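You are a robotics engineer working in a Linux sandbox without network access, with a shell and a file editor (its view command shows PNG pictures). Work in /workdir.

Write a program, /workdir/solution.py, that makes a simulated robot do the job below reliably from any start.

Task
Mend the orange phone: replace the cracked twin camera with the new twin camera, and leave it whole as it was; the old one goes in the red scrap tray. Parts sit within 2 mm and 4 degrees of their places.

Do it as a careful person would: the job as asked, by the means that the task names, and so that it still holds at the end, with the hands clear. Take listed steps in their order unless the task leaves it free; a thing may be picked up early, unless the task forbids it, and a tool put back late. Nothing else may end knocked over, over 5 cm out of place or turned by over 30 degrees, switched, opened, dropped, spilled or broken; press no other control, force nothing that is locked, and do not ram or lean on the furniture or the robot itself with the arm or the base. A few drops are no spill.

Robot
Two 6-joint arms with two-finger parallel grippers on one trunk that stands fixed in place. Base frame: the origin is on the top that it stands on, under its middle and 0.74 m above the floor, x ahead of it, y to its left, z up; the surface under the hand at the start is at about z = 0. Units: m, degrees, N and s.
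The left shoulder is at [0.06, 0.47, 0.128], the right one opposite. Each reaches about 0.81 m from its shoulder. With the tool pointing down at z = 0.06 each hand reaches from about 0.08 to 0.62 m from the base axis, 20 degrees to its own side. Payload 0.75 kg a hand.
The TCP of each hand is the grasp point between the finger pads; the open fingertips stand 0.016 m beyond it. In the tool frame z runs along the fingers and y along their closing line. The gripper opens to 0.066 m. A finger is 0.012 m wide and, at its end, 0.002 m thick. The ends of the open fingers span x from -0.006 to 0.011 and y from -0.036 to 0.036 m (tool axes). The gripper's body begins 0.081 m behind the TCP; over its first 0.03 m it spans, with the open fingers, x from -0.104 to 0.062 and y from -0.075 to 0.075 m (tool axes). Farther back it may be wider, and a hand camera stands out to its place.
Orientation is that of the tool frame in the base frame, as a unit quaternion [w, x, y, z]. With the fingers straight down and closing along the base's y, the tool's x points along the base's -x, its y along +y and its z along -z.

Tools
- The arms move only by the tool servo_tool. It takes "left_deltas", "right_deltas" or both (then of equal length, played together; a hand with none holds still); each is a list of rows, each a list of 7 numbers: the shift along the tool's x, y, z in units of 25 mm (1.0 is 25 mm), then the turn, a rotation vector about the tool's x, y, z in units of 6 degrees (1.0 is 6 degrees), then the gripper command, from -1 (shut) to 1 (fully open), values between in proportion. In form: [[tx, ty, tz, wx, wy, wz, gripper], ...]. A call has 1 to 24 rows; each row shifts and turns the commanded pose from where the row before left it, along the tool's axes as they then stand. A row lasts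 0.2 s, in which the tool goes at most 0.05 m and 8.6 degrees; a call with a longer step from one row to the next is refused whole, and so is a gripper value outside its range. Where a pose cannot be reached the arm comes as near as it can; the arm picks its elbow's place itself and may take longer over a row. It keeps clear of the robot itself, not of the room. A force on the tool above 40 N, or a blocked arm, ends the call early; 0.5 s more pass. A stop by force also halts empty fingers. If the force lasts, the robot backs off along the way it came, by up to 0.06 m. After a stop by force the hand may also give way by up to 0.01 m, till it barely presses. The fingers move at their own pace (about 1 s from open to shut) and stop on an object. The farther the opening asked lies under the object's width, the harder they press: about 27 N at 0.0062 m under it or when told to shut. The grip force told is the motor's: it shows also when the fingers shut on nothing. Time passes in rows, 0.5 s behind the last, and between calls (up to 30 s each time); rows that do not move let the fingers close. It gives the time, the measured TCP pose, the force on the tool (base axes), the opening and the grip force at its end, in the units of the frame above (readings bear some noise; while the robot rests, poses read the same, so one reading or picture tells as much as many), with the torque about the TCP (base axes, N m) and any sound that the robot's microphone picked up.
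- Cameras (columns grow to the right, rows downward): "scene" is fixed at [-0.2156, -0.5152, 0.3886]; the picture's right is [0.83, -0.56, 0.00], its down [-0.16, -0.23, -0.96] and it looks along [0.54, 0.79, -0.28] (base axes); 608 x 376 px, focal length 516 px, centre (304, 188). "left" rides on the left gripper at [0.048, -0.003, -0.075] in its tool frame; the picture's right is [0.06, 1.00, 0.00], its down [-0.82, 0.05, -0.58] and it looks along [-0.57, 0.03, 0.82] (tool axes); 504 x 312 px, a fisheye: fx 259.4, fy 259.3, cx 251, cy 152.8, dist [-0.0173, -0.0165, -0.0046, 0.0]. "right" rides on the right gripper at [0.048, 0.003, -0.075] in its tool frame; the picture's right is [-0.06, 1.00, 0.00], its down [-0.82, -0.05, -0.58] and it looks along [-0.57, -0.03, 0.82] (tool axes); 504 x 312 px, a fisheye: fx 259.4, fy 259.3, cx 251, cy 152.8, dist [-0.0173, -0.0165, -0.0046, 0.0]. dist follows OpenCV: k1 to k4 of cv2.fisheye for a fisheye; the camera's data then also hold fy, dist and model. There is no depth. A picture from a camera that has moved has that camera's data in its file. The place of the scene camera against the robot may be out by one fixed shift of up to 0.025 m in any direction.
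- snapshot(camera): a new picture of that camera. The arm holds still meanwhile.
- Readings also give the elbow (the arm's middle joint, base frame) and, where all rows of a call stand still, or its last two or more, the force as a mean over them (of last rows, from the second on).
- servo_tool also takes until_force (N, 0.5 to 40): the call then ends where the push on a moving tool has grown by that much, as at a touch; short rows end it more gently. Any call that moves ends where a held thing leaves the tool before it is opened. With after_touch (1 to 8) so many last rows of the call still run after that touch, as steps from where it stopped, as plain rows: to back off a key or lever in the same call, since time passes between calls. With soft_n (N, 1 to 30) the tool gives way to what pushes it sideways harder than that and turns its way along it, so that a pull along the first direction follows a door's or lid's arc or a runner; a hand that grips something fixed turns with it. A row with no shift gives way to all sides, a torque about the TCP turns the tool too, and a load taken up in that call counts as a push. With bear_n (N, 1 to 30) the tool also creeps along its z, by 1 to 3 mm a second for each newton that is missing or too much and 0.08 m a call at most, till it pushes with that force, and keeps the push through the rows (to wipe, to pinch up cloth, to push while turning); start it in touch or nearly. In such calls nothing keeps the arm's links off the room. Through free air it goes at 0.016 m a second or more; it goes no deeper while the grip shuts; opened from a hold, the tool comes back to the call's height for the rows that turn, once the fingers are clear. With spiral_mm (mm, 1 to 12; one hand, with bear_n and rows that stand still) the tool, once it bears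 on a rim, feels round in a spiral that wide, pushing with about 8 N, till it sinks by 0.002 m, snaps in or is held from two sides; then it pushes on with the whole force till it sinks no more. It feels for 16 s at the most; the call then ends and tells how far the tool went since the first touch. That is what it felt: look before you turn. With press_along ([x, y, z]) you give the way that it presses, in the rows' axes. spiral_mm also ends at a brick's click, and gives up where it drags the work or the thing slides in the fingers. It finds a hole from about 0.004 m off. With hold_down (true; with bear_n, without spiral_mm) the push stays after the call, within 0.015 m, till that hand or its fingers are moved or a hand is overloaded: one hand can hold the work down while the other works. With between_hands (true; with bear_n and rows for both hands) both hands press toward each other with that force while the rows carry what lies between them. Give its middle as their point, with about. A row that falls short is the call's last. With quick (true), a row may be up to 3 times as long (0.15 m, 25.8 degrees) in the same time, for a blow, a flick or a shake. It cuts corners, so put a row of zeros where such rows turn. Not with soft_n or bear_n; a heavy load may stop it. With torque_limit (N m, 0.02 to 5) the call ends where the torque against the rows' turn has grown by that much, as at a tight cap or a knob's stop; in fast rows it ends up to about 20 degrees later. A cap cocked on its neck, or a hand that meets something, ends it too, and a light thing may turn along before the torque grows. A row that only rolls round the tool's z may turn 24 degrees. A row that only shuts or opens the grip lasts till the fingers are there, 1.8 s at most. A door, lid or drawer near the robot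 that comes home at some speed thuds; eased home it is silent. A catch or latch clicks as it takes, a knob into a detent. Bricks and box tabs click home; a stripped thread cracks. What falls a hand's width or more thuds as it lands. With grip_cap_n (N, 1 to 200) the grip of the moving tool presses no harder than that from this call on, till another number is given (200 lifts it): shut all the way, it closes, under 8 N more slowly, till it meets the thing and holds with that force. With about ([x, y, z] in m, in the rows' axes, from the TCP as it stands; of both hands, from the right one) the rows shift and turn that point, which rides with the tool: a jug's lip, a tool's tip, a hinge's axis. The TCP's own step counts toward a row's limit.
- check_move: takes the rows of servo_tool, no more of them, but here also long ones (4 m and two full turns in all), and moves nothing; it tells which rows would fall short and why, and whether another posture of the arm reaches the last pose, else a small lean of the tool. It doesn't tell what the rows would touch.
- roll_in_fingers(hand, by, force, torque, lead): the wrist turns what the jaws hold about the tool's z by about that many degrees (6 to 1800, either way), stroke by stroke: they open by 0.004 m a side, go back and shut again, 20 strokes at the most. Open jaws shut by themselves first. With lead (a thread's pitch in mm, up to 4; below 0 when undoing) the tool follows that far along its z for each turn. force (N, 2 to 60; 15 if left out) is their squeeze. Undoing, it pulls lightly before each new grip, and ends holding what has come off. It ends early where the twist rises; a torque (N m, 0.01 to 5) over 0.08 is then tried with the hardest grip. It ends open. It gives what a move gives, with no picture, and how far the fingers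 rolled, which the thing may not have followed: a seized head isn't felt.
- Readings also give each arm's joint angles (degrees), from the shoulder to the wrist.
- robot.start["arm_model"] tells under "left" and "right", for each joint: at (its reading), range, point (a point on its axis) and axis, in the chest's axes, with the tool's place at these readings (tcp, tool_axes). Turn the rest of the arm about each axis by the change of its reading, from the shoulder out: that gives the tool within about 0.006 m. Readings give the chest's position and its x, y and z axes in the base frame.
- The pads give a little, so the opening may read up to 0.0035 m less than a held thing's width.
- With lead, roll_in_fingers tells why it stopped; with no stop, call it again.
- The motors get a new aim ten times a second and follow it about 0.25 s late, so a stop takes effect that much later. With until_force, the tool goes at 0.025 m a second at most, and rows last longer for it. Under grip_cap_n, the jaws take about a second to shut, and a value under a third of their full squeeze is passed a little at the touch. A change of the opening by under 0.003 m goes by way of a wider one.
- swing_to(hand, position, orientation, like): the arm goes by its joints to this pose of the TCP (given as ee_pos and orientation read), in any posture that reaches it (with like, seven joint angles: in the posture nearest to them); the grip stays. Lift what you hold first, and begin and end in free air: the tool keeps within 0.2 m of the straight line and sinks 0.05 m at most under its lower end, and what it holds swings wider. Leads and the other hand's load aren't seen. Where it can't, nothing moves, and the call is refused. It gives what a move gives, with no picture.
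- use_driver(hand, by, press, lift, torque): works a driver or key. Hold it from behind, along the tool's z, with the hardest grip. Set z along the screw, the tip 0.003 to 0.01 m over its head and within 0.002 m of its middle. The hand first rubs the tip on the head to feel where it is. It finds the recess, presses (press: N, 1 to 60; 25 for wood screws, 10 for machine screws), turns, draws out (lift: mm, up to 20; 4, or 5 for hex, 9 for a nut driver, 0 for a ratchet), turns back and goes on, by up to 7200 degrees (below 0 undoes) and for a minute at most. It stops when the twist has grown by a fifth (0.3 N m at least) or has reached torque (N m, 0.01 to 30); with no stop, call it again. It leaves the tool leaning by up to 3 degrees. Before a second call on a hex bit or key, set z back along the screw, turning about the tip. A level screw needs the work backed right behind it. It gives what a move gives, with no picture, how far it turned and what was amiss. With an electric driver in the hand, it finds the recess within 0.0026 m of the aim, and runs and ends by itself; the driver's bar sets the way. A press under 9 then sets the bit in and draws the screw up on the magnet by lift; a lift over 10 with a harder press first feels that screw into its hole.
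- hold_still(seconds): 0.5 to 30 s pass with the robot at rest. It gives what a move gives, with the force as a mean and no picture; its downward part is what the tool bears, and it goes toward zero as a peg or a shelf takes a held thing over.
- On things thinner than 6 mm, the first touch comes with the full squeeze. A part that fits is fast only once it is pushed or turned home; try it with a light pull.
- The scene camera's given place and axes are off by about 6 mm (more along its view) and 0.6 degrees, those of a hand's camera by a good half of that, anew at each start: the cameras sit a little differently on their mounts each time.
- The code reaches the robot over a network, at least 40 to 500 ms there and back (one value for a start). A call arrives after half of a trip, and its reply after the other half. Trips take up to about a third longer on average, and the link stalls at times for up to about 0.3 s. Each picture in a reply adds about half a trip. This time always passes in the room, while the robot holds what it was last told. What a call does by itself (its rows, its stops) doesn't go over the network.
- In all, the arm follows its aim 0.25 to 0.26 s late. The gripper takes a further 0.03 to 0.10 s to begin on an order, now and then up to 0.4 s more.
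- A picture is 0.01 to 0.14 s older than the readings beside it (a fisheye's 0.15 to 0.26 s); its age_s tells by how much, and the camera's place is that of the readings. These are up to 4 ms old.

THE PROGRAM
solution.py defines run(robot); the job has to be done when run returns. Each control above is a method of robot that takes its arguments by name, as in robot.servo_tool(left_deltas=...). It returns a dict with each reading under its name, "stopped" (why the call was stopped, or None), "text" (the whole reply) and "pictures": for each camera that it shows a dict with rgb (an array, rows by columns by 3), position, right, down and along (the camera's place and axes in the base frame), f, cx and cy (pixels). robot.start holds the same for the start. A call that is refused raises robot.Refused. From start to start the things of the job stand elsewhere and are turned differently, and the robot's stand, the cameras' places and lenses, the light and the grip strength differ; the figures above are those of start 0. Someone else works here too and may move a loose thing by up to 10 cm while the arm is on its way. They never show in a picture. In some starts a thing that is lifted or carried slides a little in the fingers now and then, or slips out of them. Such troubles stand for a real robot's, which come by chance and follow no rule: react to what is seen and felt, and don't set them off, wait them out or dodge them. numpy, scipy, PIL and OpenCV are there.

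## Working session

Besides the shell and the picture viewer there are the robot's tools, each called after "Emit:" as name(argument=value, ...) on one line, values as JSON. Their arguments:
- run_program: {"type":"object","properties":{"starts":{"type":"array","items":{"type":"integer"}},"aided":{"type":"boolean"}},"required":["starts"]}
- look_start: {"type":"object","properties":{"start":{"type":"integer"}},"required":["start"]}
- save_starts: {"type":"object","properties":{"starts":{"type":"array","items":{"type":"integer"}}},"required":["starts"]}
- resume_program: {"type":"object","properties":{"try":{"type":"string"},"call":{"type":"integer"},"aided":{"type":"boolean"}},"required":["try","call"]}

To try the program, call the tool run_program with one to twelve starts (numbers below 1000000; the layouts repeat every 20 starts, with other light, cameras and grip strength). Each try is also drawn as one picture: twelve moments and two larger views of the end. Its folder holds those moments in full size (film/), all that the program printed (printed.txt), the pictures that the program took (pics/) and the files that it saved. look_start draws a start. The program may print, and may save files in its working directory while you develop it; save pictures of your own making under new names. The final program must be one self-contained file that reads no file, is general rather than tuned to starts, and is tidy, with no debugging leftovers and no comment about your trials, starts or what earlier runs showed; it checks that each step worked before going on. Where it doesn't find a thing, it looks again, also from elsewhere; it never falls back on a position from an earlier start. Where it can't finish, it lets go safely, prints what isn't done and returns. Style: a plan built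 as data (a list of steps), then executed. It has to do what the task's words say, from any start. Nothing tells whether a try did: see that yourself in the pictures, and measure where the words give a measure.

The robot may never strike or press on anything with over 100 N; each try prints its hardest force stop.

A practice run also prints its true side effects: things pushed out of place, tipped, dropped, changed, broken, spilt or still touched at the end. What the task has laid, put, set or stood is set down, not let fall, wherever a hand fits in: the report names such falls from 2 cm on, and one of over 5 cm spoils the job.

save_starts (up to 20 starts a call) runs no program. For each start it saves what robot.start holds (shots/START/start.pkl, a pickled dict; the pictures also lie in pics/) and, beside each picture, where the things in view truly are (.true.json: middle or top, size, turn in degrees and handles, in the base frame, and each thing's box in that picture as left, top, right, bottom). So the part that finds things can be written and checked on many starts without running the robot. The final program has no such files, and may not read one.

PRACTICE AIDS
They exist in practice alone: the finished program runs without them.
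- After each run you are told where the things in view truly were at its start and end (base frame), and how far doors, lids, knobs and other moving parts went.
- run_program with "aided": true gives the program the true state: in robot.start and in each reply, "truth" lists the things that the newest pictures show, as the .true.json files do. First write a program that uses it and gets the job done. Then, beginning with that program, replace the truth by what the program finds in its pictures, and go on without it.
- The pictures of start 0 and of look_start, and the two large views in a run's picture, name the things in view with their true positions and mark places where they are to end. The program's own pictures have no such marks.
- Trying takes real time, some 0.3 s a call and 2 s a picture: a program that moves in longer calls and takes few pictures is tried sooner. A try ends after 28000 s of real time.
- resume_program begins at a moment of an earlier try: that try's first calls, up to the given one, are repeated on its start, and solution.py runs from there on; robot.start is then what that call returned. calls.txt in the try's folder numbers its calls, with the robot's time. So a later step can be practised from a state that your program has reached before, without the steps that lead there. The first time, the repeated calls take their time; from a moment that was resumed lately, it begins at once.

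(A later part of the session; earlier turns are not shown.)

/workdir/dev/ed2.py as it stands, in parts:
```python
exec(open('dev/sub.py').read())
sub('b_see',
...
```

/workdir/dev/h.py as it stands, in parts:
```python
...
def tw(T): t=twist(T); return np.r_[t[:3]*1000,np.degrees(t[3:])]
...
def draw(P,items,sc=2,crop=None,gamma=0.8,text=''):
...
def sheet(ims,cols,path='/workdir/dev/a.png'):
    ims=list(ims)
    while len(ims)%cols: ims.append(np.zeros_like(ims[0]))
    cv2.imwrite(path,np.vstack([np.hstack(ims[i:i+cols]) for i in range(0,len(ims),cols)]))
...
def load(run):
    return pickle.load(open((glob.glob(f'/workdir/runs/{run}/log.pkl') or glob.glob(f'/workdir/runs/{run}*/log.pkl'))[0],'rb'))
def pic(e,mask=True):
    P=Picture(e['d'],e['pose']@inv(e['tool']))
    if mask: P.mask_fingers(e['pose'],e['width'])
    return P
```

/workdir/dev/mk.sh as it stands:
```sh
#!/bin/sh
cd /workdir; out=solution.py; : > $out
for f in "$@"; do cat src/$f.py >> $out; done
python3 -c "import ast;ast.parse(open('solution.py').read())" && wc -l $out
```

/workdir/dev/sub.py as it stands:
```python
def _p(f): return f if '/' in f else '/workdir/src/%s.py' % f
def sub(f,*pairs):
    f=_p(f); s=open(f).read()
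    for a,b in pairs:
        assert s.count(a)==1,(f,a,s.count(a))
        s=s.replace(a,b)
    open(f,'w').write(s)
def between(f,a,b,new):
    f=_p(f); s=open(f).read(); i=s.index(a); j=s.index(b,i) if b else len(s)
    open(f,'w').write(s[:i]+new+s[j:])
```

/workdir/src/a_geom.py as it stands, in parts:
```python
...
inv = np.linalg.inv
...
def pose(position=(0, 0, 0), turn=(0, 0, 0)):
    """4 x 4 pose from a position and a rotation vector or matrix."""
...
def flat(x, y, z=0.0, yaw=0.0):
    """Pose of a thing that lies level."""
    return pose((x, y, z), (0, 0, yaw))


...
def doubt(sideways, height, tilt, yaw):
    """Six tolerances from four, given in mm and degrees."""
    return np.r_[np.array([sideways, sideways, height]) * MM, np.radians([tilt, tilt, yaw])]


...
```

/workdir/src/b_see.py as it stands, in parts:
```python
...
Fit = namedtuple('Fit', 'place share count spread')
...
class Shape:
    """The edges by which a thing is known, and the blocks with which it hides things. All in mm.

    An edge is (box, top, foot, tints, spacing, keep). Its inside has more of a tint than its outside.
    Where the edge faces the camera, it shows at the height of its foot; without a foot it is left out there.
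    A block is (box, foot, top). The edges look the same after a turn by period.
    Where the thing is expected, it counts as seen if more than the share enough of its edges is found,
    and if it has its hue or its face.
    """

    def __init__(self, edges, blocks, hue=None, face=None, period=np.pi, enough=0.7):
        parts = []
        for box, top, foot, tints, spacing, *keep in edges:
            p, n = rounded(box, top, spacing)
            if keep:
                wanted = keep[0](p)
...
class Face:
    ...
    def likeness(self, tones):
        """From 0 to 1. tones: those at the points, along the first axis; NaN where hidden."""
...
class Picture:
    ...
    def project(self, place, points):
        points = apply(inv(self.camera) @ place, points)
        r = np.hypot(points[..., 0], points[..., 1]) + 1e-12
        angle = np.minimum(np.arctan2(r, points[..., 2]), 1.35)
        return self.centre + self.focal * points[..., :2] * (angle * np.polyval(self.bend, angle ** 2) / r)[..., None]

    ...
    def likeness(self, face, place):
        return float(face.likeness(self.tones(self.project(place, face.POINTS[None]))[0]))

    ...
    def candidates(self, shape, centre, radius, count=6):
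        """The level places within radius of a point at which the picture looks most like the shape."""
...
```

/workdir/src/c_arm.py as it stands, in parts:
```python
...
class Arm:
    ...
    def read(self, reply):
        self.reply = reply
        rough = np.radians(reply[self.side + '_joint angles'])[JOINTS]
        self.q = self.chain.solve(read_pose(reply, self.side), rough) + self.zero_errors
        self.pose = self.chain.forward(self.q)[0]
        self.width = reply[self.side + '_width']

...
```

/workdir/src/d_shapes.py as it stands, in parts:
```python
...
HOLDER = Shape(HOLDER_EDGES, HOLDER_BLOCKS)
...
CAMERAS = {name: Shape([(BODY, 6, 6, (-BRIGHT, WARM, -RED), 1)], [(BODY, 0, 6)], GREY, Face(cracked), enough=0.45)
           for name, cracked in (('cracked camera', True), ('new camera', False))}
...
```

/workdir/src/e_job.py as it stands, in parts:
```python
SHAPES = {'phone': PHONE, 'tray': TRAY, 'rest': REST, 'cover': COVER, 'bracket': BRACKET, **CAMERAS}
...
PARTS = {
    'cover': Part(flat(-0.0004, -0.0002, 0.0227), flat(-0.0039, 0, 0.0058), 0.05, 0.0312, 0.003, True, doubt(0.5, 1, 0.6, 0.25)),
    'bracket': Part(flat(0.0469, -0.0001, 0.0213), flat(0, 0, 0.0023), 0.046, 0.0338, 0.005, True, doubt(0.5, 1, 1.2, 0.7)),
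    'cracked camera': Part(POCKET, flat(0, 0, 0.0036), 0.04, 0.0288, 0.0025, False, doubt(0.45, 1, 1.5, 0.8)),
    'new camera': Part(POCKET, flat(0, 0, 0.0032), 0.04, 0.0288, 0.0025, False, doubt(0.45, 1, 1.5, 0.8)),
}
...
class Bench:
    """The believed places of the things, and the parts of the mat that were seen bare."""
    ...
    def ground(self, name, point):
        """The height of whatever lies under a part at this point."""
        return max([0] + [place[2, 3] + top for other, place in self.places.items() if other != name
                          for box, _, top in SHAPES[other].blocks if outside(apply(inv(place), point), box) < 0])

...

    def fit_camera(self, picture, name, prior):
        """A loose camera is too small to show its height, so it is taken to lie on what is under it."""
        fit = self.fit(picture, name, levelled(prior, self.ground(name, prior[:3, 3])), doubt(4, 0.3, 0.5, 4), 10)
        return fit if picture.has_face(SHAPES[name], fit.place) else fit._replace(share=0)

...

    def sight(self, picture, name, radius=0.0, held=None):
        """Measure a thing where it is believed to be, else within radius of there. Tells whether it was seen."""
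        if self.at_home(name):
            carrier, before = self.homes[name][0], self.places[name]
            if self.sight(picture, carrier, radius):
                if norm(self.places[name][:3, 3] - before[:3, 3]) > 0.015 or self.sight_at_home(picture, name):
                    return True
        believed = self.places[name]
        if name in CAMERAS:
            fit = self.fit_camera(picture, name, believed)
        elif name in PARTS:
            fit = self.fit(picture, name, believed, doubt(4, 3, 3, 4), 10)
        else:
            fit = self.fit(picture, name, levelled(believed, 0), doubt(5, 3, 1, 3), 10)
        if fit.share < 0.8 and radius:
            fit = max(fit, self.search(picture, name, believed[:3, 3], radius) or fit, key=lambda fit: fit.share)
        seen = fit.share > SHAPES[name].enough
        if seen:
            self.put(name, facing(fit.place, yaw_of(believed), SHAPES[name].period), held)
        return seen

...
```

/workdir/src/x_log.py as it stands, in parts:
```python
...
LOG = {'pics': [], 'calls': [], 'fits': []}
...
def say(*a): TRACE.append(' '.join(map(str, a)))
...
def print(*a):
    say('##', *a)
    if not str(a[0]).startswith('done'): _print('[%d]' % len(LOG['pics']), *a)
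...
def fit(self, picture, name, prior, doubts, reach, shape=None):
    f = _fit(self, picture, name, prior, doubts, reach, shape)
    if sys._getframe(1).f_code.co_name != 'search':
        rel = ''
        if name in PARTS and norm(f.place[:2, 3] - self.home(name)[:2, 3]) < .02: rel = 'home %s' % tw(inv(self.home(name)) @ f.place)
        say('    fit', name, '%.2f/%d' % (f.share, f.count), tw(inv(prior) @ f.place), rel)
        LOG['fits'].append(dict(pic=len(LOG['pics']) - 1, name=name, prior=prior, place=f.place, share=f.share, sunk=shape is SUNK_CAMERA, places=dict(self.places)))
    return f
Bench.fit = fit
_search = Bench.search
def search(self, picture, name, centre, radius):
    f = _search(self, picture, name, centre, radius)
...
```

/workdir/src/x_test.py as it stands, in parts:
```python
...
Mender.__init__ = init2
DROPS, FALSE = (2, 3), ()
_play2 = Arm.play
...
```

View /workdir/dev/a.png

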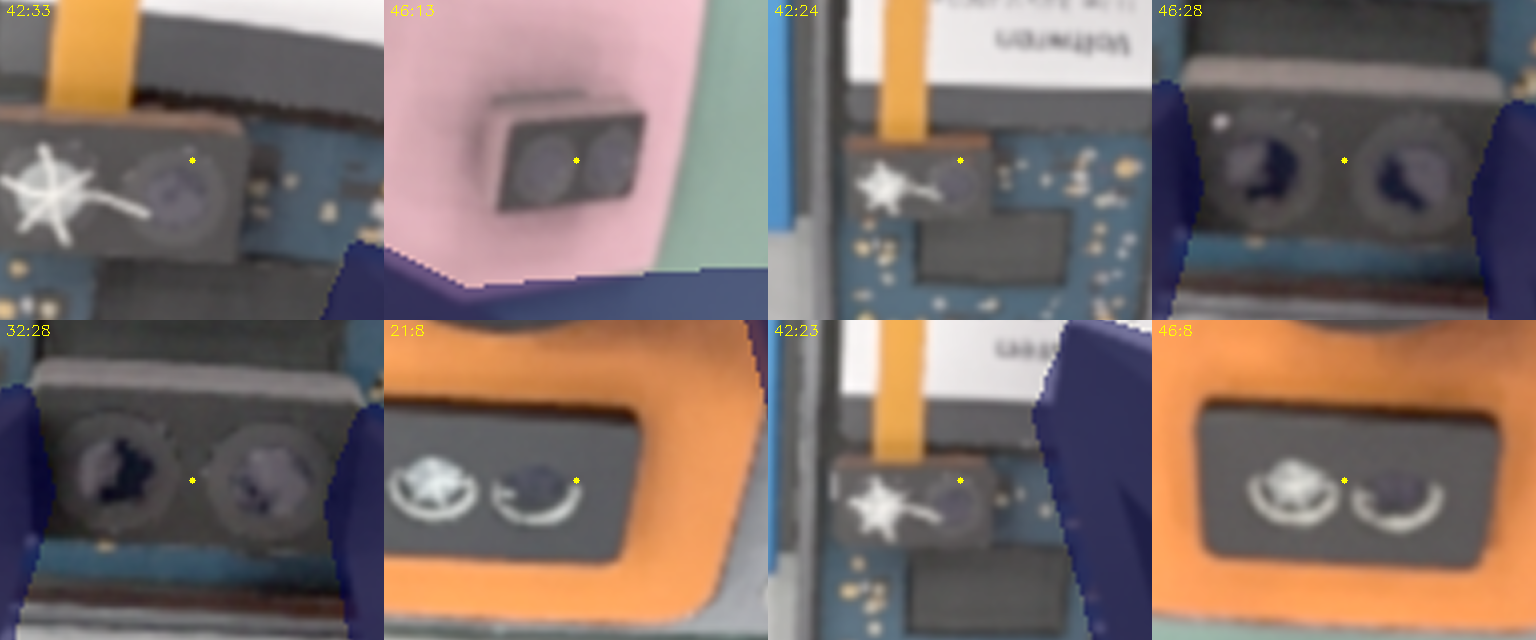

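```bash
cd /workdir; python3 - <<'E'
exec(open('dev/sub.py').read())
between('e_job','    def fit_camera(','    def sight(self','''    def fit_camera(self, picture, name, near):
        """Find a loose camera by its face, on whatever lies under it. Its edges may not show on a dark ground."""
        shape = SHAPES[name]
        for place in picture.candidates(shape, np.r_[near[:2], self.ground(name, near)], 0.008, 1):
            fit = self.fit(picture, name, place, doubt(1, 0.3, 0.5, 4), 4)
            return fit._replace(place=fit.place if fit.share > 0.65 else place, share=picture.likeness(shape.face, place),
                                count=len(shape.points))
        return Fit(pose(near), 0.0, 0, None)

    def search(self, picture, name, centre, radius):
        """The best fit of a thing anywhere within radius of a point, or None."""
        shape, loose = HOLDER if name == 'phone' else SHAPES[name], name in PARTS
        fits = []
        for z in (0.002, 0.012, 0.021) if loose else (0,):
            for place in picture.candidates(shape, np.r_[centre[:2], z], radius):
                if name in CAMERAS:
                    fits.append(self.fit_camera(picture, name, place[:3, 3]))
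                else:
                    fits.append(self.fit(picture, name, place, doubt(10, 6, 5 if loose else 2.5, 5), 10, shape))
        fits = [fit for fit in fits if fit.share > shape.enough and fit.count > 0.25 * len(shape.points)]
        return max(fits, key=lambda fit: fit.count * fit.share ** 2, default=None)

''')
sub('e_job',("fit = self.fit_camera(picture, name, believed)","fit = self.fit_camera(picture, name, believed[:3, 3])"),
("if fit.share < 0.8 and radius:","if fit.share < SHAPES[name].enough + 0.15 and radius:"))
sub('b_see',("""is found,
    and if it has its hue or its face.""","""is found
    and it has its hue. A thing with a face is searched for by that."""))
sub('x_log',("    if sys._getframe(1).f_code.co_name != 'search':","    if sys._getframe(1).f_code.co_name not in ('search', 'fit_camera'):"),
("_search = Bench.search\n","""_fc = Bench.fit_camera
def fit_camera(self, picture, name, near):
    f = _fc(self, picture, name, near)
    if sys._getframe(1).f_code.co_name != 'search':
        say('    fit', name, '%.2f/0' % f.share, 'face', tw(f.place))
        LOG['fits'].append(dict(pic=len(LOG['pics']) - 1, name=name, prior=f.place, place=f.place, share=f.share, sunk=False, places=dict(self.places)))
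    return f
Bench.fit_camera = fit_camera
_search = Bench.search
"""))
E
dev/mk.sh a_geom b_see c_arm d_shapes e_job x_log x_test; cd dev; cat > cam8.py <<'E'
from h import *
L=load('020_start42')
for i in (22,23,31):
    e=L['pics'][i]; B=Bench(); B.places.update(e['places']); t=time.time(); print(i,B.sight(pic(e),'cracked camera',.13),tw(B.places['cracked camera']),time.time()-t)
E
python3 cam8.py
```

```text
1291 solution.py
22 False [364.21  48.02  36.08  -0.42   0.07   1.03] 10.436444520950317
23 True [381.48  87.47  21.87   0.     0.     5.26] 9.242515325546265
31 True [381.79  86.72  21.87   0.     0.     3.33] 0.08950948715209961
```

Emit:
run_program(starts=[42], aided=true)

```text
start 42: the program ran to its end; ended at 311 s after 240 calls; force stops 0; side effects: none; picture: runs/021_start42/film.png
truly, at the start (base frame, m): new twin camera middle [0.374, 0.226, 0.019], turned -118.0 degrees; camera bracket middle [0.397, 0.1, 0.024], turned -90.0 degrees; orange phone cover middle [0.35, 0.1, 0.031], turned -90.0 degrees; cracked twin camera middle [0.397, 0.1, 0.022], turned -90.0 degrees; scrap top [0.31, -0.055, 0.004], turned -90.0 degrees; red scrap tray middle [0.31, -0.055, 0.011], turned -90.0 degrees; camera rest middle [0.374, 0.226, 0.008], turned -118.0 degrees; front shell middle [0.395, -0.288, 0.019], turned -90.0 degrees; rubber keypad middle [0.27, -0.288, 0.017], turned -90.0 degrees; camera leaflet middle [0.596, 0.084, 0.133], turned -97.0 degrees; front parts board middle [0.35, -0.335, 0.008], turned -90.0 degrees; logic board middle [0.395, -0.382, 0.017], turned -90.0 degrees; small display middle [0.27, -0.382, 0.017], turned -90.0 degrees
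truly, at the end (base frame, m): new twin camera middle [0.397, 0.1, 0.022], turned -90.0 degrees; camera bracket middle [0.397, 0.1, 0.024], turned -90.0 degrees; orange phone cover middle [0.35, 0.1, 0.031], turned -90.0 degrees; cracked twin camera middle [0.304, -0.039, 0.008], turned -90.0 degrees; scrap top [0.31, -0.055, 0.004], turned -90.0 degrees; camera rest middle [0.374, 0.226, 0.008], turned -118.0 degrees; small display middle [0.27, -0.382, 0.017], turned -90.0 degrees; logic board middle [0.395, -0.382, 0.017], turned -90.0 degrees; front parts board middle [0.35, -0.335, 0.008], turned -90.0 degrees; rubber keypad middle [0.27, -0.288, 0.017], turned -90.0 degrees; front shell middle [0.395, -0.288, 0.019], turned -90.0 degrees; red scrap tray middle [0.31, -0.055, 0.011], turned -90.0 degrees; keypad phone leaflet middle [0.609, -0.52, 0.133], turned -90.0 degrees; slim battery middle [0.27, -0.647, 0.018], turned -90.0 degrees; camera leaflet middle [0.596, 0.084, 0.133], turned -97.0 degrees; rear parts board middle [0.35, -0.705, 0.008], turned -90.0 degrees
test {'scrap cracked camera': 0.20714842198387723, 'seat new camera': 0.8771751067151913}
[22] put the cracked camera in the scrap tray: TEST drop of the cracked camera at [364.54  49.1   54.44] None
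[37] put the new camera in: TEST drop of the new camera at [403.84 105.64  55.08] None
pics 74 calls 161 time 310.9
```

```bash
cd /workdir; sed -i "s/DROPS, FALSE = (2, 3), ()/DROPS, FALSE = (2, 3), ('tray', 'rest')/" src/x_test.py; dev/mk.sh a_geom b_see c_arm d_shapes e_job x_log x_test
```

```text
1291 solution.py
```

Emit:
run_program(starts=[43,44,45,47,48,49], aided=true)

```text
start 43: the program ran to its end; ended at 190 s after 105 calls; force stops 0; side effects: none; picture: runs/022_start43/film.png
truly, at the start (base frame, m): new twin camera middle [0.167, 0.175, 0.019], turned -54.0 degrees; orange phone cover middle [0.35, 0.1, 0.031], turned -90.0 degrees; cracked twin camera middle [0.397, 0.1, 0.022], turned -90.0 degrees; scrap top [0.31, -0.055, 0.004], turned -90.0 degrees; red scrap tray middle [0.31, -0.055, 0.011], turned -90.0 degrees; camera leaflet middle [0.61, 0.093, 0.133], turned -92.0 degrees; front shell middle [0.395, -0.288, 0.019], turned -90.0 degrees; rubber keypad middle [0.27, -0.288, 0.017], turned -90.0 degrees; camera rest middle [0.167, 0.175, 0.008], turned -54.0 degrees; front parts board middle [0.35, -0.335, 0.008], turned -90.0 degrees; logic board middle [0.395, -0.382, 0.017], turned -90.0 degrees; small display middle [0.27, -0.382, 0.017], turned -90.0 degrees
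truly, at the end (base frame, m): new twin camera middle [0.167, 0.175, 0.019], turned -54.0 degrees; camera bracket middle [0.206, 0.074, 0.003], turned -90.0 degrees; orange phone cover middle [0.348, 0.258, 0.009], turned -90.0 degrees; cracked twin camera middle [0.284, 0.027, 0.011], turned -90.0 degrees; scrap top [0.31, -0.065, 0.004], turned -88.0 degrees; red scrap tray middle [0.31, -0.065, 0.011], turned -88.0 degrees; camera rest middle [0.167, 0.175, 0.008], turned -54.0 degrees; small display middle [0.27, -0.382, 0.017], turned -90.0 degrees; logic board middle [0.395, -0.382, 0.017], turned -90.0 degrees; front parts board middle [0.35, -0.335, 0.008], turned -90.0 degrees; rubber keypad middle [0.27, -0.288, 0.017], turned -90.0 degrees; front shell middle [0.395, -0.288, 0.019], turned -90.0 degrees; camera leaflet middle [0.61, 0.093, 0.133], turned -92.0 degrees; keypad phone leaflet middle [0.609, -0.52, 0.133], turned -90.0 degrees; slim battery middle [0.27, -0.647, 0.018], turned -90.0 degrees; rear parts board middle [0.35, -0.705, 0.008], turned -90.0 degrees
test {'scrap cracked camera': 0.6971905021779152, 'seat new camera': 0.3014845783711794, 'tray': 1, 'rest': 1}
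TEST false belief tray [-87.83  36.2    0.  ]
[22] put the cracked camera in the scrap tray: TEST drop of the cracked camera at [256.72  -5.17  54.14] None
[23] put the cracked camera in the scrap tray: the cracked camera is not in the tray
[25] put the cracked camera in the scrap tray: the cracked camera is not where it was
[27] put the cracked camera in the scrap tray: the cracked camera is not where it was
[29] put the cracked camera in the scrap tray: the cracked camera is not where it was
[31] put the cracked camera in the scrap tray: the cracked camera is not where it was
[31] NOT DONE: put the cracked camera in the scrap tray; put the new camera in; put the bracket back; put the cover back; clear the hand away
pics 31 calls 71 time 189.8

start 44: the program ran to its end; ended at 519 s after 184 calls; force stops 0; side effects: none; picture: runs/022_start44/film.png
truly, at the start (base frame, m): new twin camera middle [0.398, 0.281, 0.019], turned -72.0 degrees; camera bracket middle [0.397, 0.1, 0.024], turned -90.0 degrees; orange phone cover middle [0.35, 0.1, 0.031], turned -90.0 degrees; cracked twin camera middle [0.397, 0.1, 0.022], turned -90.0 degrees; scrap top [0.31, -0.055, 0.004], turned -90.0 degrees; red scrap tray middle [0.31, -0.055, 0.011], turned -90.0 degrees; camera rest middle [0.398, 0.281, 0.008], turned -72.0 degrees; camera leaflet middle [0.597, 0.087, 0.133], turned -84.0 degrees; rubber keypad middle [0.27, -0.288, 0.017], turned -90.0 degrees; front shell middle [0.395, -0.288, 0.019], turned -90.0 degrees; front parts board middle [0.35, -0.335, 0.008], turned -90.0 degrees; small display middle [0.27, -0.382, 0.017], turned -90.0 degrees; logic board middle [0.395, -0.382, 0.017], turned -90.0 degrees
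truly, at the end (base frame, m): new twin camera middle [0.398, 0.281, 0.019], turned -72.0 degrees; camera bracket middle [0.207, 0.101, 0.003], turned -90.0 degrees; orange phone cover middle [0.239, 0.23, 0.009], turned -90.0 degrees; cracked twin camera middle [0.276, 0.043, 0.017], turned -95.0 degrees; scrap top [0.31, -0.055, 0.004], turned -90.0 degrees; small display middle [0.27, -0.382, 0.017], turned -90.0 degrees; logic board middle [0.395, -0.382, 0.017], turned -90.0 degrees; front parts board middle [0.35, -0.335, 0.008], turned -90.0 degrees; red scrap tray middle [0.31, -0.055, 0.011], turned -90.0 degrees; rubber keypad middle [0.27, -0.288, 0.017], turned -90.0 degrees; front shell middle [0.395, -0.288, 0.019], turned -90.0 degrees; keypad phone leaflet middle [0.609, -0.52, 0.133], turned -90.0 degrees; camera rest middle [0.398, 0.281, 0.008], turned -72.0 degrees; slim battery middle [0.27, -0.647, 0.018], turned -90.0 degrees; rear parts board middle [0.35, -0.705, 0.008], turned -90.0 degrees; camera leaflet middle [0.597, 0.087, 0.133], turned -84.0 degrees
test {'scrap cracked camera': 0.6856032507022585, 'seat new camera': 0.7893994288546377, 'tray': 1, 'rest': 1}
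TEST false belief tray [-71.11  63.     0.  ]
[22] put the cracked camera in the scrap tray: TEST drop of the cracked camera at [274.7   29.37  54.72] None
[31] put the cracked camera in the scrap tray: cannot find the cracked camera
[40] put the cracked camera in the scrap tray: cannot find the cracked camera
[49] put the cracked camera in the scrap tray: cannot find the cracked camera
[58] put the cracked camera in the scrap tray: cannot find the cracked camera
[67] put the cracked camera in the scrap tray: cannot find the cracked camera
[67] NOT DONE: put the cracked camera in the scrap tray; put the new camera in; put the bracket back; put the cover back; clear the hand away
pics 67 calls 114 time 518.4

start 45: the program ran to its end; ended at 437 s after 181 calls; force stops 0; side effects: none; picture: runs/022_start45/film.png
truly, at the start (base frame, m): new twin camera middle [0.369, 0.282, 0.019], turned -71.0 degrees; orange phone cover middle [0.35, 0.1, 0.031], turned -90.0 degrees; cracked twin camera middle [0.397, 0.1, 0.022], turned -90.0 degrees; scrap top [0.31, -0.055, 0.004], turned -90.0 degrees; red scrap tray middle [0.31, -0.055, 0.011], turned -90.0 degrees; camera rest middle [0.369, 0.282, 0.008], turned -71.0 degrees; front shell middle [0.395, -0.288, 0.019], turned -90.0 degrees; camera leaflet middle [0.572, 0.196, 0.133], turned -83.0 degrees; rubber keypad middle [0.27, -0.288, 0.017], turned -90.0 degrees; front parts board middle [0.35, -0.335, 0.008], turned -90.0 degrees; logic board middle [0.395, -0.382, 0.017], turned -90.0 degrees; small display middle [0.27, -0.382, 0.017], turned -90.0 degrees
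truly, at the end (base frame, m): camera bracket middle [0.207, 0.097, 0.003], turned -90.0 degrees; orange phone cover middle [0.233, 0.229, 0.009], turned -90.0 degrees; cracked twin camera middle [0.348, 0.014, 0.008], turned -27.0 degrees; scrap top [0.31, -0.055, 0.004], turned -90.0 degrees; small display middle [0.27, -0.382, 0.017], turned -90.0 degrees; logic board middle [0.395, -0.382, 0.017], turned -90.0 degrees; front parts board middle [0.35, -0.335, 0.008], turned -90.0 degrees; red scrap tray middle [0.31, -0.055, 0.011], turned -90.0 degrees; rubber keypad middle [0.27, -0.288, 0.017], turned -90.0 degrees; front shell middle [0.395, -0.288, 0.019], turned -90.0 degrees; camera rest middle [0.369, 0.282, 0.008], turned -71.0 degrees; keypad phone leaflet middle [0.609, -0.52, 0.133], turned -90.0 degrees; slim battery middle [0.27, -0.647, 0.018], turned -90.0 degrees; camera leaflet middle [0.572, 0.196, 0.133], turned -83.0 degrees; rear parts board middle [0.35, -0.705, 0.008], turned -90.0 degrees
test {'scrap cracked camera': 0.6214658593359111, 'seat new camera': 0.19545483442059663, 'tray': 1, 'rest': 1}
TEST false belief tray [94.53  9.45  0.  ]
[23] put the cracked camera in the scrap tray: TEST drop of the cracked camera at [392.51 -21.28  56.64] None
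[32] put the cracked camera in the scrap tray: cannot find the cracked camera
[41] put the cracked camera in the scrap tray: cannot find the cracked camera
[50] put the cracked camera in the scrap tray: cannot find the cracked camera
[59] put the cracked camera in the scrap tray: cannot find the cracked camera
[68] put the cracked camera in the scrap tray: cannot find the cracked camera
[68] NOT DONE: put the cracked camera in the scrap tray; put the new camera in; put the bracket back; put the cover back; clear the hand away
pics 68 calls 110 time 437.2

start 47: the program ran to its end; ended at 509 s after 178 calls; force stops 0; side effects: none; picture: runs/022_start47/film.png
truly, at the start (base frame, m): new twin camera middle [0.192, 0.28, 0.019], turned -109.0 degrees; orange phone cover middle [0.25, 0.1, 0.031], turned -90.0 degrees; cracked twin camera middle [0.297, 0.1, 0.022], turned -90.0 degrees; scrap top [0.21, -0.055, 0.004], turned -90.0 degrees; keypad phone leaflet middle [0.509, -0.52, 0.133], turned -90.0 degrees; logic board middle [0.295, -0.382, 0.017], turned -90.0 degrees; front shell middle [0.295, -0.288, 0.019], turned -90.0 degrees; front parts board middle [0.25, -0.335, 0.008], turned -90.0 degrees; small display middle [0.17, -0.382, 0.017], turned -90.0 degrees; rear parts board middle [0.25, -0.705, 0.008], turned -90.0 degrees; slim battery middle [0.17, -0.647, 0.018], turned -90.0 degrees; rubber keypad middle [0.17, -0.288, 0.017], turned -90.0 degrees; camera rest middle [0.192, 0.28, 0.008], turned -109.0 degrees; camera leaflet middle [0.508, 0.179, 0.133], turned -92.0 degrees
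truly, at the end (base frame, m): new twin camera middle [0.192, 0.28, 0.019], turned -109.0 degrees; camera bracket middle [0.109, 0.167, 0.003], turned -90.0 degrees; orange phone cover middle [0.319, 0.249, 0.009], turned -90.0 degrees; cracked twin camera middle [0.211, 0.021, 0.009], turned 91.0 degrees; scrap top [0.21, -0.055, 0.004], turned -90.0 degrees; logic board middle [0.295, -0.382, 0.017], turned -90.0 degrees; red scrap tray middle [0.21, -0.055, 0.011], turned -90.0 degrees; front shell middle [0.295, -0.288, 0.019], turned -90.0 degrees; front parts board middle [0.25, -0.335, 0.008], turned -90.0 degrees; keypad phone leaflet middle [0.509, -0.52, 0.133], turned -90.0 degrees; camera rest middle [0.192, 0.28, 0.008], turned -109.0 degrees; small display middle [0.17, -0.382, 0.017], turned -90.0 degrees; rubber keypad middle [0.17, -0.288, 0.017], turned -90.0 degrees; camera leaflet middle [0.508, 0.179, 0.133], turned -92.0 degrees; slim battery middle [0.17, -0.647, 0.018], turned -90.0 degrees; rear parts board middle [0.25, -0.705, 0.008], turned -90.0 degrees
test {'scrap cracked camera': 0.520943138803137, 'seat new camera': 0.6644995495406041, 'tray': 1, 'rest': 1}
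TEST false belief tray [-80.92 -49.77   0.  ]
[22] put the cracked camera in the scrap tray: TEST drop of the cracked camera at [181.21 -30.34  52.67] None
[31] put the cracked camera in the scrap tray: cannot find the cracked camera
[40] put the cracked camera in the scrap tray: cannot find the cracked camera
[49] put the cracked camera in the scrap tray: cannot find the cracked camera
[58] put the cracked camera in the scrap tray: cannot find the cracked camera
[67] put the cracked camera in the scrap tray: cannot find the cracked camera
[67] NOT DONE: put the cracked camera in the scrap tray; put the new camera in; put the bracket back; put the cover back; clear the hand away
pics 67 calls 108 time 509.3

start 48: the program ran to its end; ended at 517 s after 387 calls; force stops 1, the hardest at 40 N; side effects: none; picture: runs/022_start48/film.png
truly, at the start (base frame, m): new twin camera middle [0.28, 0.216, 0.019], turned -115.0 degrees; orange phone cover middle [0.35, 0.1, 0.031], turned -90.0 degrees; cracked twin camera middle [0.397, 0.1, 0.022], turned -90.0 degrees; scrap top [0.31, -0.055, 0.004], turned -90.0 degrees; red scrap tray middle [0.31, -0.055, 0.011], turned -90.0 degrees; camera rest middle [0.28, 0.216, 0.008], turned -115.0 degrees; front shell middle [0.395, -0.288, 0.019], turned -90.0 degrees; rubber keypad middle [0.27, -0.288, 0.017], turned -90.0 degrees; camera leaflet middle [0.596, 0.125, 0.133], turned -86.0 degrees; front parts board middle [0.35, -0.335, 0.008], turned -90.0 degrees; logic board middle [0.395, -0.382, 0.017], turned -90.0 degrees; small display middle [0.27, -0.382, 0.017], turned -90.0 degrees
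truly, at the end (base frame, m): new twin camera middle [0.28, 0.216, 0.019], turned -115.0 degrees; camera bracket middle [0.38, 0.248, 0.003], turned -90.0 degrees; orange phone cover middle [0.153, 0.101, 0.009], turned -90.0 degrees; cracked twin camera middle [0.264, 0.017, 0.004], turned -81.0 degrees; scrap top [0.312, -0.067, 0.004], turned -89.0 degrees; red scrap tray middle [0.312, -0.067, 0.011], turned -89.0 degrees; camera rest middle [0.28, 0.216, 0.008], turned -115.0 degrees; small display middle [0.27, -0.382, 0.017], turned -90.0 degrees; logic board middle [0.395, -0.382, 0.017], turned -90.0 degrees; front parts board middle [0.35, -0.335, 0.008], turned -90.0 degrees; rubber keypad middle [0.27, -0.288, 0.017], turned -90.0 degrees; front shell middle [0.395, -0.288, 0.019], turned -90.0 degrees; camera leaflet middle [0.596, 0.125, 0.133], turned -86.0 degrees; keypad phone leaflet middle [0.609, -0.52, 0.133], turned -90.0 degrees; slim battery middle [0.27, -0.647, 0.018], turned -90.0 degrees; rear parts board middle [0.35, -0.705, 0.008], turned -90.0 degrees
test {'scrap cracked camera': 0.8993854410046735, 'seat new camera': 0.06966597130887436, 'tray': 1, 'rest': 1}
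TEST false belief tray [-82.21  47.62   0.  ]
[22] put the cracked camera in the scrap tray: TEST drop of the cracked camera at [233.86  -4.73  53.46] None
[23] put the cracked camera in the scrap tray: the cracked camera is not in the tray
[25] put the cracked camera in the scrap tray: stopped in row 2 (left hand): the force on the tool passed its limit at 40 N (the readings are from after the stop); the commanded pose is now the measured one
[30] put the cracked camera in the scrap tray: the fingers read 0.0 mm on the cracked camera
[35] put the cracked camera in the scrap tray: the fingers read 0.1 mm on the cracked camera
[40] put the cracked camera in the scrap tray: the fingers read 0.0 mm on the cracked camera
[40] NOT DONE: put the cracked camera in the scrap tray; put the new camera in; put the bracket back; put the cover back; clear the hand away
pics 40 calls 344 time 517.2

start 49: the program ran to its end; ended at 372 s after 246 calls; force stops 0; side effects: none; picture: runs/022_start49/film.png
truly, at the start (base frame, m): new twin camera middle [0.175, 0.178, 0.019], turned -81.0 degrees; orange phone cover middle [0.35, 0.1, 0.031], turned -90.0 degrees; cracked twin camera middle [0.397, 0.1, 0.022], turned -90.0 degrees; scrap top [0.31, -0.055, 0.004], turned -90.0 degrees; red scrap tray middle [0.31, -0.055, 0.011], turned -90.0 degrees; camera leaflet middle [0.574, 0.197, 0.133], turned -89.0 degrees; camera rest middle [0.175, 0.178, 0.008], turned -81.0 degrees; front shell middle [0.395, -0.288, 0.019], turned -90.0 degrees; rubber keypad middle [0.27, -0.288, 0.017], turned -90.0 degrees; front parts board middle [0.35, -0.335, 0.008], turned -90.0 degrees; logic board middle [0.395, -0.382, 0.017], turned -90.0 degrees;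 small display middle [0.27, -0.382, 0.017], turned -90.0 degrees
truly, at the end (base frame, m): new twin camera middle [0.397, 0.1, 0.022], turned -90.0 degrees; camera bracket middle [0.397, 0.1, 0.024], turned -90.0 degrees; orange phone cover middle [0.35, 0.1, 0.031], turned -90.0 degrees; cracked twin camera middle [0.302, -0.037, 0.008], turned -90.0 degrees; scrap top [0.31, -0.055, 0.004], turned -90.0 degrees; camera rest middle [0.175, 0.178, 0.008], turned -81.0 degrees; small display middle [0.27, -0.382, 0.017], turned -90.0 degrees; logic board middle [0.395, -0.382, 0.017], turned -90.0 degrees; front parts board middle [0.35, -0.335, 0.008], turned -90.0 degrees; rubber keypad middle [0.27, -0.288, 0.017], turned -90.0 degrees; front shell middle [0.395, -0.288, 0.019], turned -90.0 degrees; camera leaflet middle [0.574, 0.197, 0.133], turned -89.0 degrees; red scrap tray middle [0.31, -0.055, 0.011], turned -90.0 degrees; keypad phone leaflet middle [0.609, -0.52, 0.133], turned -90.0 degrees; slim battery middle [0.27, -0.647, 0.018], turned -90.0 degrees; rear parts board middle [0.35, -0.705, 0.008], turned -90.0 degrees
test {'scrap cracked camera': 0.27734679491263464, 'seat new camera': 0.2597051652069086, 'tray': 1, 'rest': 1}
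[17] take the bracket off: stopped in row 11 (left hand): the held thing left the tool; the commanded pose is now the measured one
TEST false belief tray [94.05 13.42  0.  ]
[29] put the cracked camera in the scrap tray: TEST drop of the cracked camera at [392.35  22.2   56.6 ] None
TEST false belief rest [-38.41 -86.89   0.  ]
[44] put the new camera in: TEST drop of the new camera at [269.11 143.3   52.86] None
pics 76 calls 165 time 372.2
```

```bash
cd /workdir; for s in 43 44 45 47 48 49; do echo $s; grep -A3 "TEST drop" runs/022_start$s/trace.txt | grep truth | cut -c1-100; done; cd dev; cat > cam9.py <<'E'
from h import *
ims=[]
for s,idx in ((43,(23,24)),(44,(23,24)),(45,(24,25)),(47,(23,24)),(48,(23,24))):
    L=load('022_start%d'%s); tr={}
    for i,e in enumerate(L['pics']):
        tr.update({t['name']:np.array(t.get('centre',t.get('top'))) for t in e['truth']})
        if i in idx:
            P=pic(e); u=P.project(np.eye(4),tr['cracked twin camera']); u=np.clip(u,[60,50],[444,262]).astype(int)
            ims.append(draw(P,[],3,(u[0]-60,u[1]-50,u[0]+60,u[1]+50),.65,'%s:%d'%(s,i)))
sheet(ims,4)
E
python3 cam9.py
```

```text
43
    truth cracked twin camera [284, 27, 11] -90.0 33
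44
    truth cracked twin camera [276, 43, 17] -95.0 172
45
    truth cracked twin camera [348, 14, 8] -27.0 90
47
    truth cracked twin camera [211, 21, 9] 91.0 155
48
    truth cracked twin camera [264, 17, 4] -81.0 0
49
    truth cracked twin camera [397, 75, 26] -90.0 9
    truth new twin camera [230, 162, 4] -84.0 0
```

View /workdir/dev/a.png

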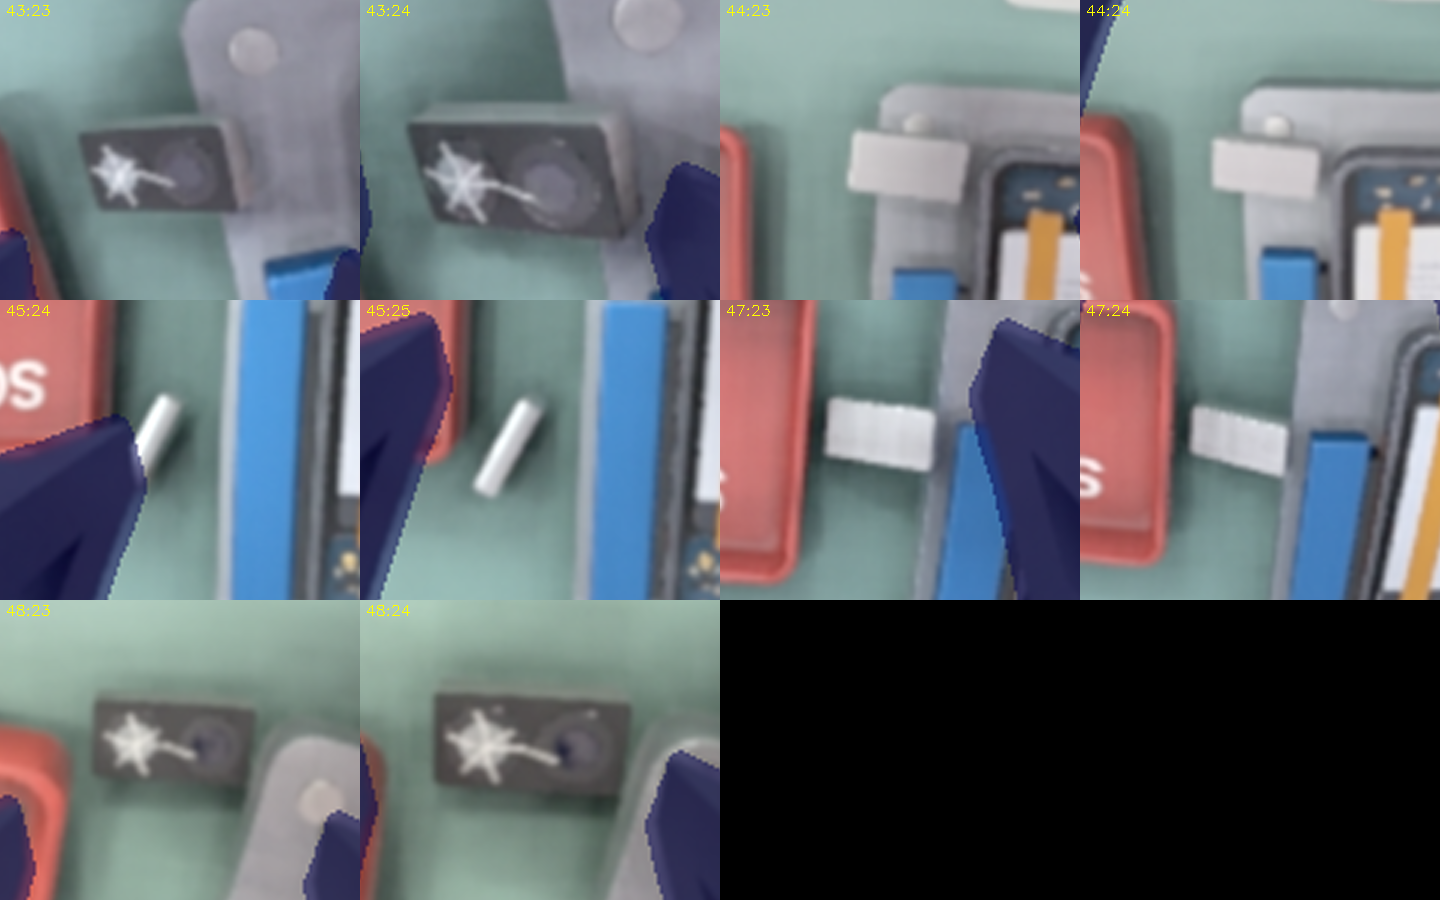

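```bash
cd /workdir; cat dev/slide.py; grep -l "left the tool" runs/*/trace.txt; python3 dev/slide.py 012 013 016 017 018 019 020 021 022 2>&1 | cut -c1-200 | head -40
```

```text
exec(open('/workdir/dev/h.py').read())
# in-hand changes from the first hold, per carry
for run in sys.argv[1:]:
  for d in sorted(glob.glob(f'runs/{run}_*'),key=lambda s:int(s.split('start')[1])):
    try: L=pickle.load(open(d+'/log.pkl','rb'))
    except Exception as e: continue
    out=[]
    for f in L['fits']:
        e=L['pics'][f['pic']]
        if e['held']==f['name'] and f['share']>.4:
            c=tw(inv(f['prior'])@f['place'])
            if np.abs(c[:3]).max()>(0.45 if 'camera' in f['name'] else 0.9) or np.abs(c[3:]).max()>1.5: out.append((f['pic'],f['name'],e['tag'],'%.2f'%f['share'],c))
    print(d)
    for o in out: print('   ',*o)
runs/019_start42/trace.txt
runs/022_start49/trace.txt
runs/012_start1
    20 cracked camera scrap.pick 0.57 [ 0.8  -0.    0.   -0.01 -0.    0.03]
runs/012_start2
    20 cracked camera scrap.pick 0.71 [ 0.98  0.   -0.   -0.    0.01  0.01]
runs/012_start3
    20 cracked camera scrap.pick 0.61 [ 0.81  0.    0.   -0.01  0.    0.02]
runs/012_start4
runs/012_start5
    20 cracked camera scrap.pick 0.65 [ 0.85  0.01 -0.   -0.01  0.01  0.02]
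runs/012_start6
    20 cracked camera scrap.pick 0.70 [ 0.69 -0.   -0.01  0.01  0.02 -0.01]
runs/012_start7
runs/012_start8
    15 bracket lay_aside.pick 1.00 [ 0.47 -0.94  0.18  0.1   0.08  0.07]
    20 cracked camera scrap.pick 0.72 [ 0.7   0.01  0.   -0.03  0.    0.06]
runs/012_start9
    20 cracked camera scrap.pick 0.67 [ 0.73 -0.    0.   -0.03 -0.    0.05]
    37 bracket seat.approach 0.81 [ 0.13 -0.04  1.63  0.19 -6.21  0.04]
    38 bracket seat.approach 0.97 [-0.35  0.05 -1.64  0.13  5.88 -0.04]
    39 bracket seat.approach 0.83 [ 0.19 -0.    1.71 -0.01 -6.21  0.08]
    40 bracket seat.approach 0.97 [-0.39 -0.   -1.61 -0.11  6.31 -0.07]
    41 bracket seat.approach 0.91 [ 0.17  0.01  0.97  0.22 -3.82  0.12]
    42 bracket seat.measure 0.97 [-0.23 -0.02 -0.93 -0.45  4.   -0.15]
    54 bracket seat.approach 0.77 [ 0.16  0.06  2.11  0.39 -8.23  0.08]
    55 bracket seat.approach 1.00 [-0.5  -0.13 -1.97 -0.55  7.97 -0.09]
    56 bracket seat.approach 0.77 [ 0.22  0.12  2.04  0.34 -8.08  0.04]
    57 bracket seat.approach 0.99 [-0.45 -0.07 -2.22  0.15  7.75  0.03]
    58 bracket seat.approach 0.81 [ 0.2   0.04  2.   -0.41 -7.38 -0.06]
    63 bracket seat.approach 0.73 [-0.04 -0.1   2.87  0.21 -8.94  0.11]
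    64 bracket seat.approach 0.97 [-0.51  0.07 -2.61 -0.28  8.79 -0.08]
    65 bracket seat.approach 0.81 [ 0.17 -0.04  1.63 -0.22 -6.03 -0.05]
    66 bracket seat.approach 0.99 [-0.31  0.07 -1.66  0.27  5.87  0.04]
    67 bracket seat.approach 0.87 [ 0.18  0.03  1.25  0.31 -4.99  0.16]
    68 bracket seat.measure 1.00 [-0.28 -0.02 -1.27 -0.14  5.14 -0.07]
runs/012_start10
runs/012_start11
    20 cracked camera scrap.pick 0.64 [ 0.76  0.   -0.   -0.    0.01  0.01]
runs/012_start12
    20 cracked camera scrap.pick 0.71 [ 0.93 -0.   -0.    0.02  0.01 -0.04]
runs/013_start13
```

```bash
cd /workdir; cat > dev/slide2.py <<'E'
exec(open('/workdir/dev/h.py').read())
# height of the held part under the tool by truth, per carry
for d in sorted(glob.glob('runs/01[236789]_*')+glob.glob('runs/02*_*')):
    try: L=pickle.load(open(d+'/log.pkl','rb'))
    except Exception: continue
    out=[]; seen=set()
    for f in L['fits']:
        e=L['pics'][f['pic']]
        if e['held']==f['name'] and f['share']>.4 and (f['pic'],f['name']) not in seen:
            seen.add((f['pic'],f['name'])); c=tw(inv(f['prior'])@f['place'])
            if c[2]<-1.2 and not '012_start9' in d: out.append('%d %s %s %.1f'%(f['pic'],f['name'],e['tag'].split('.')[0],c[2]))
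    if out: print(d[5:],'|'.join(out))
E
python3 dev/slide2.py; for r in 019_start42 022_start49; do grep -B5 -A2 "left the tool" runs/$r/trace.txt | cut -c1-170 | head -9; done
```

```text
013_start27 36 bracket seat -3.1
016_start30 22 cracked camera scrap -1.3
017_start21 28 new camera seat -1.2|38 bracket seat -1.9
017_start24 22 cracked camera scrap -1.8
017_start28 37 bracket seat -2.5
017_start29 22 cracked camera scrap -1.2
018_start41 49 bracket seat -2.5
021_start42 44 new camera seat -2.8
    fit bracket 0.98/116 [ 0.08  0.01 -0.25  0.25 -0.39  0.19] home [ 0.08  0.01 -0.25  0.25 -0.39  0.19]
  !! lay_aside.pick.grip.play2 {'heard': 'pop'} heard: pop
16 lay_aside.pick t=82 tips [400.38 103.65  29.98] w 34.0 Fz -6.7
    truth camera bracket [397, 99, 30] -90.0 1
    fit bracket 1.00/112 [-0.28  0.34  0.23 -0.32  0.11 -0.11] home [ 0.38 -0.33  5.75 -0.62 -0.66  0.09]
  !! lay_aside.set_down.travel.move.play2 {'stopped': 'stopped in row 6 (left hand): the held thing left the tool; the commanded pose is now the measured one', 'stopped i
## take the bracket off: stopped in row 6 (left hand): the held thing left the tool; the commanded pose is now the measured one
17 lay_aside.choose_spot t=91 tips [191.89 101.72 120.57] w 9.9 Fz -0.7
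    truth camera bracket [352, 100, 25] -89.0 0
    fit bracket 0.98/117 [ 0.04 -0.02 -0.15  0.23 -0.39  0.14] home [ 0.04 -0.02 -0.15  0.23 -0.39  0.14]
  !! lay_aside.pick.dip.play2 {'heard': 'pop'} heard: pop
16 lay_aside.pick t=88 tips [396.09  93.2   33.41] w 33.5 Fz -2.1
    truth camera bracket [399, 99, 33] -90.0 1
    fit bracket 0.96/110 [ 0.02  0.14 -0.05 -0.1   0.28 -0.14] home [ 1.57 -1.34  9.2  -0.67 -0.8  -0.02]
  !! lay_aside.set_down.travel.move.play2 {'stopped': 'stopped in row 11 (left hand): the held thing left the tool; the commanded pose is now the measured one', 'stopped 
## take the bracket off: stopped in row 11 (left hand): the held thing left the tool; the commanded pose is now the measured one
17 lay_aside.choose_spot t=98 tips [191.01  77.09 119.  ] w 65.9 Fz -8.2
    truth camera bracket [243, 88, 11] -91.0 20
```

```bash
cd /workdir; python3 - <<'E'
exec(open('dev/sub.py').read())
sub('e_job',("flat(0, 0, 0.0023), 0.046","flat(0, 0, 0.0017), 0.046"))
sub('x_test',("DROPS, FALSE = (2, 3), ('tray', 'rest')","DROPS, FALSE = (1, 4), ()"))
E
dev/mk.sh a_geom b_see c_arm d_shapes e_job x_log x_test
```

```text
1291 solution.py
```

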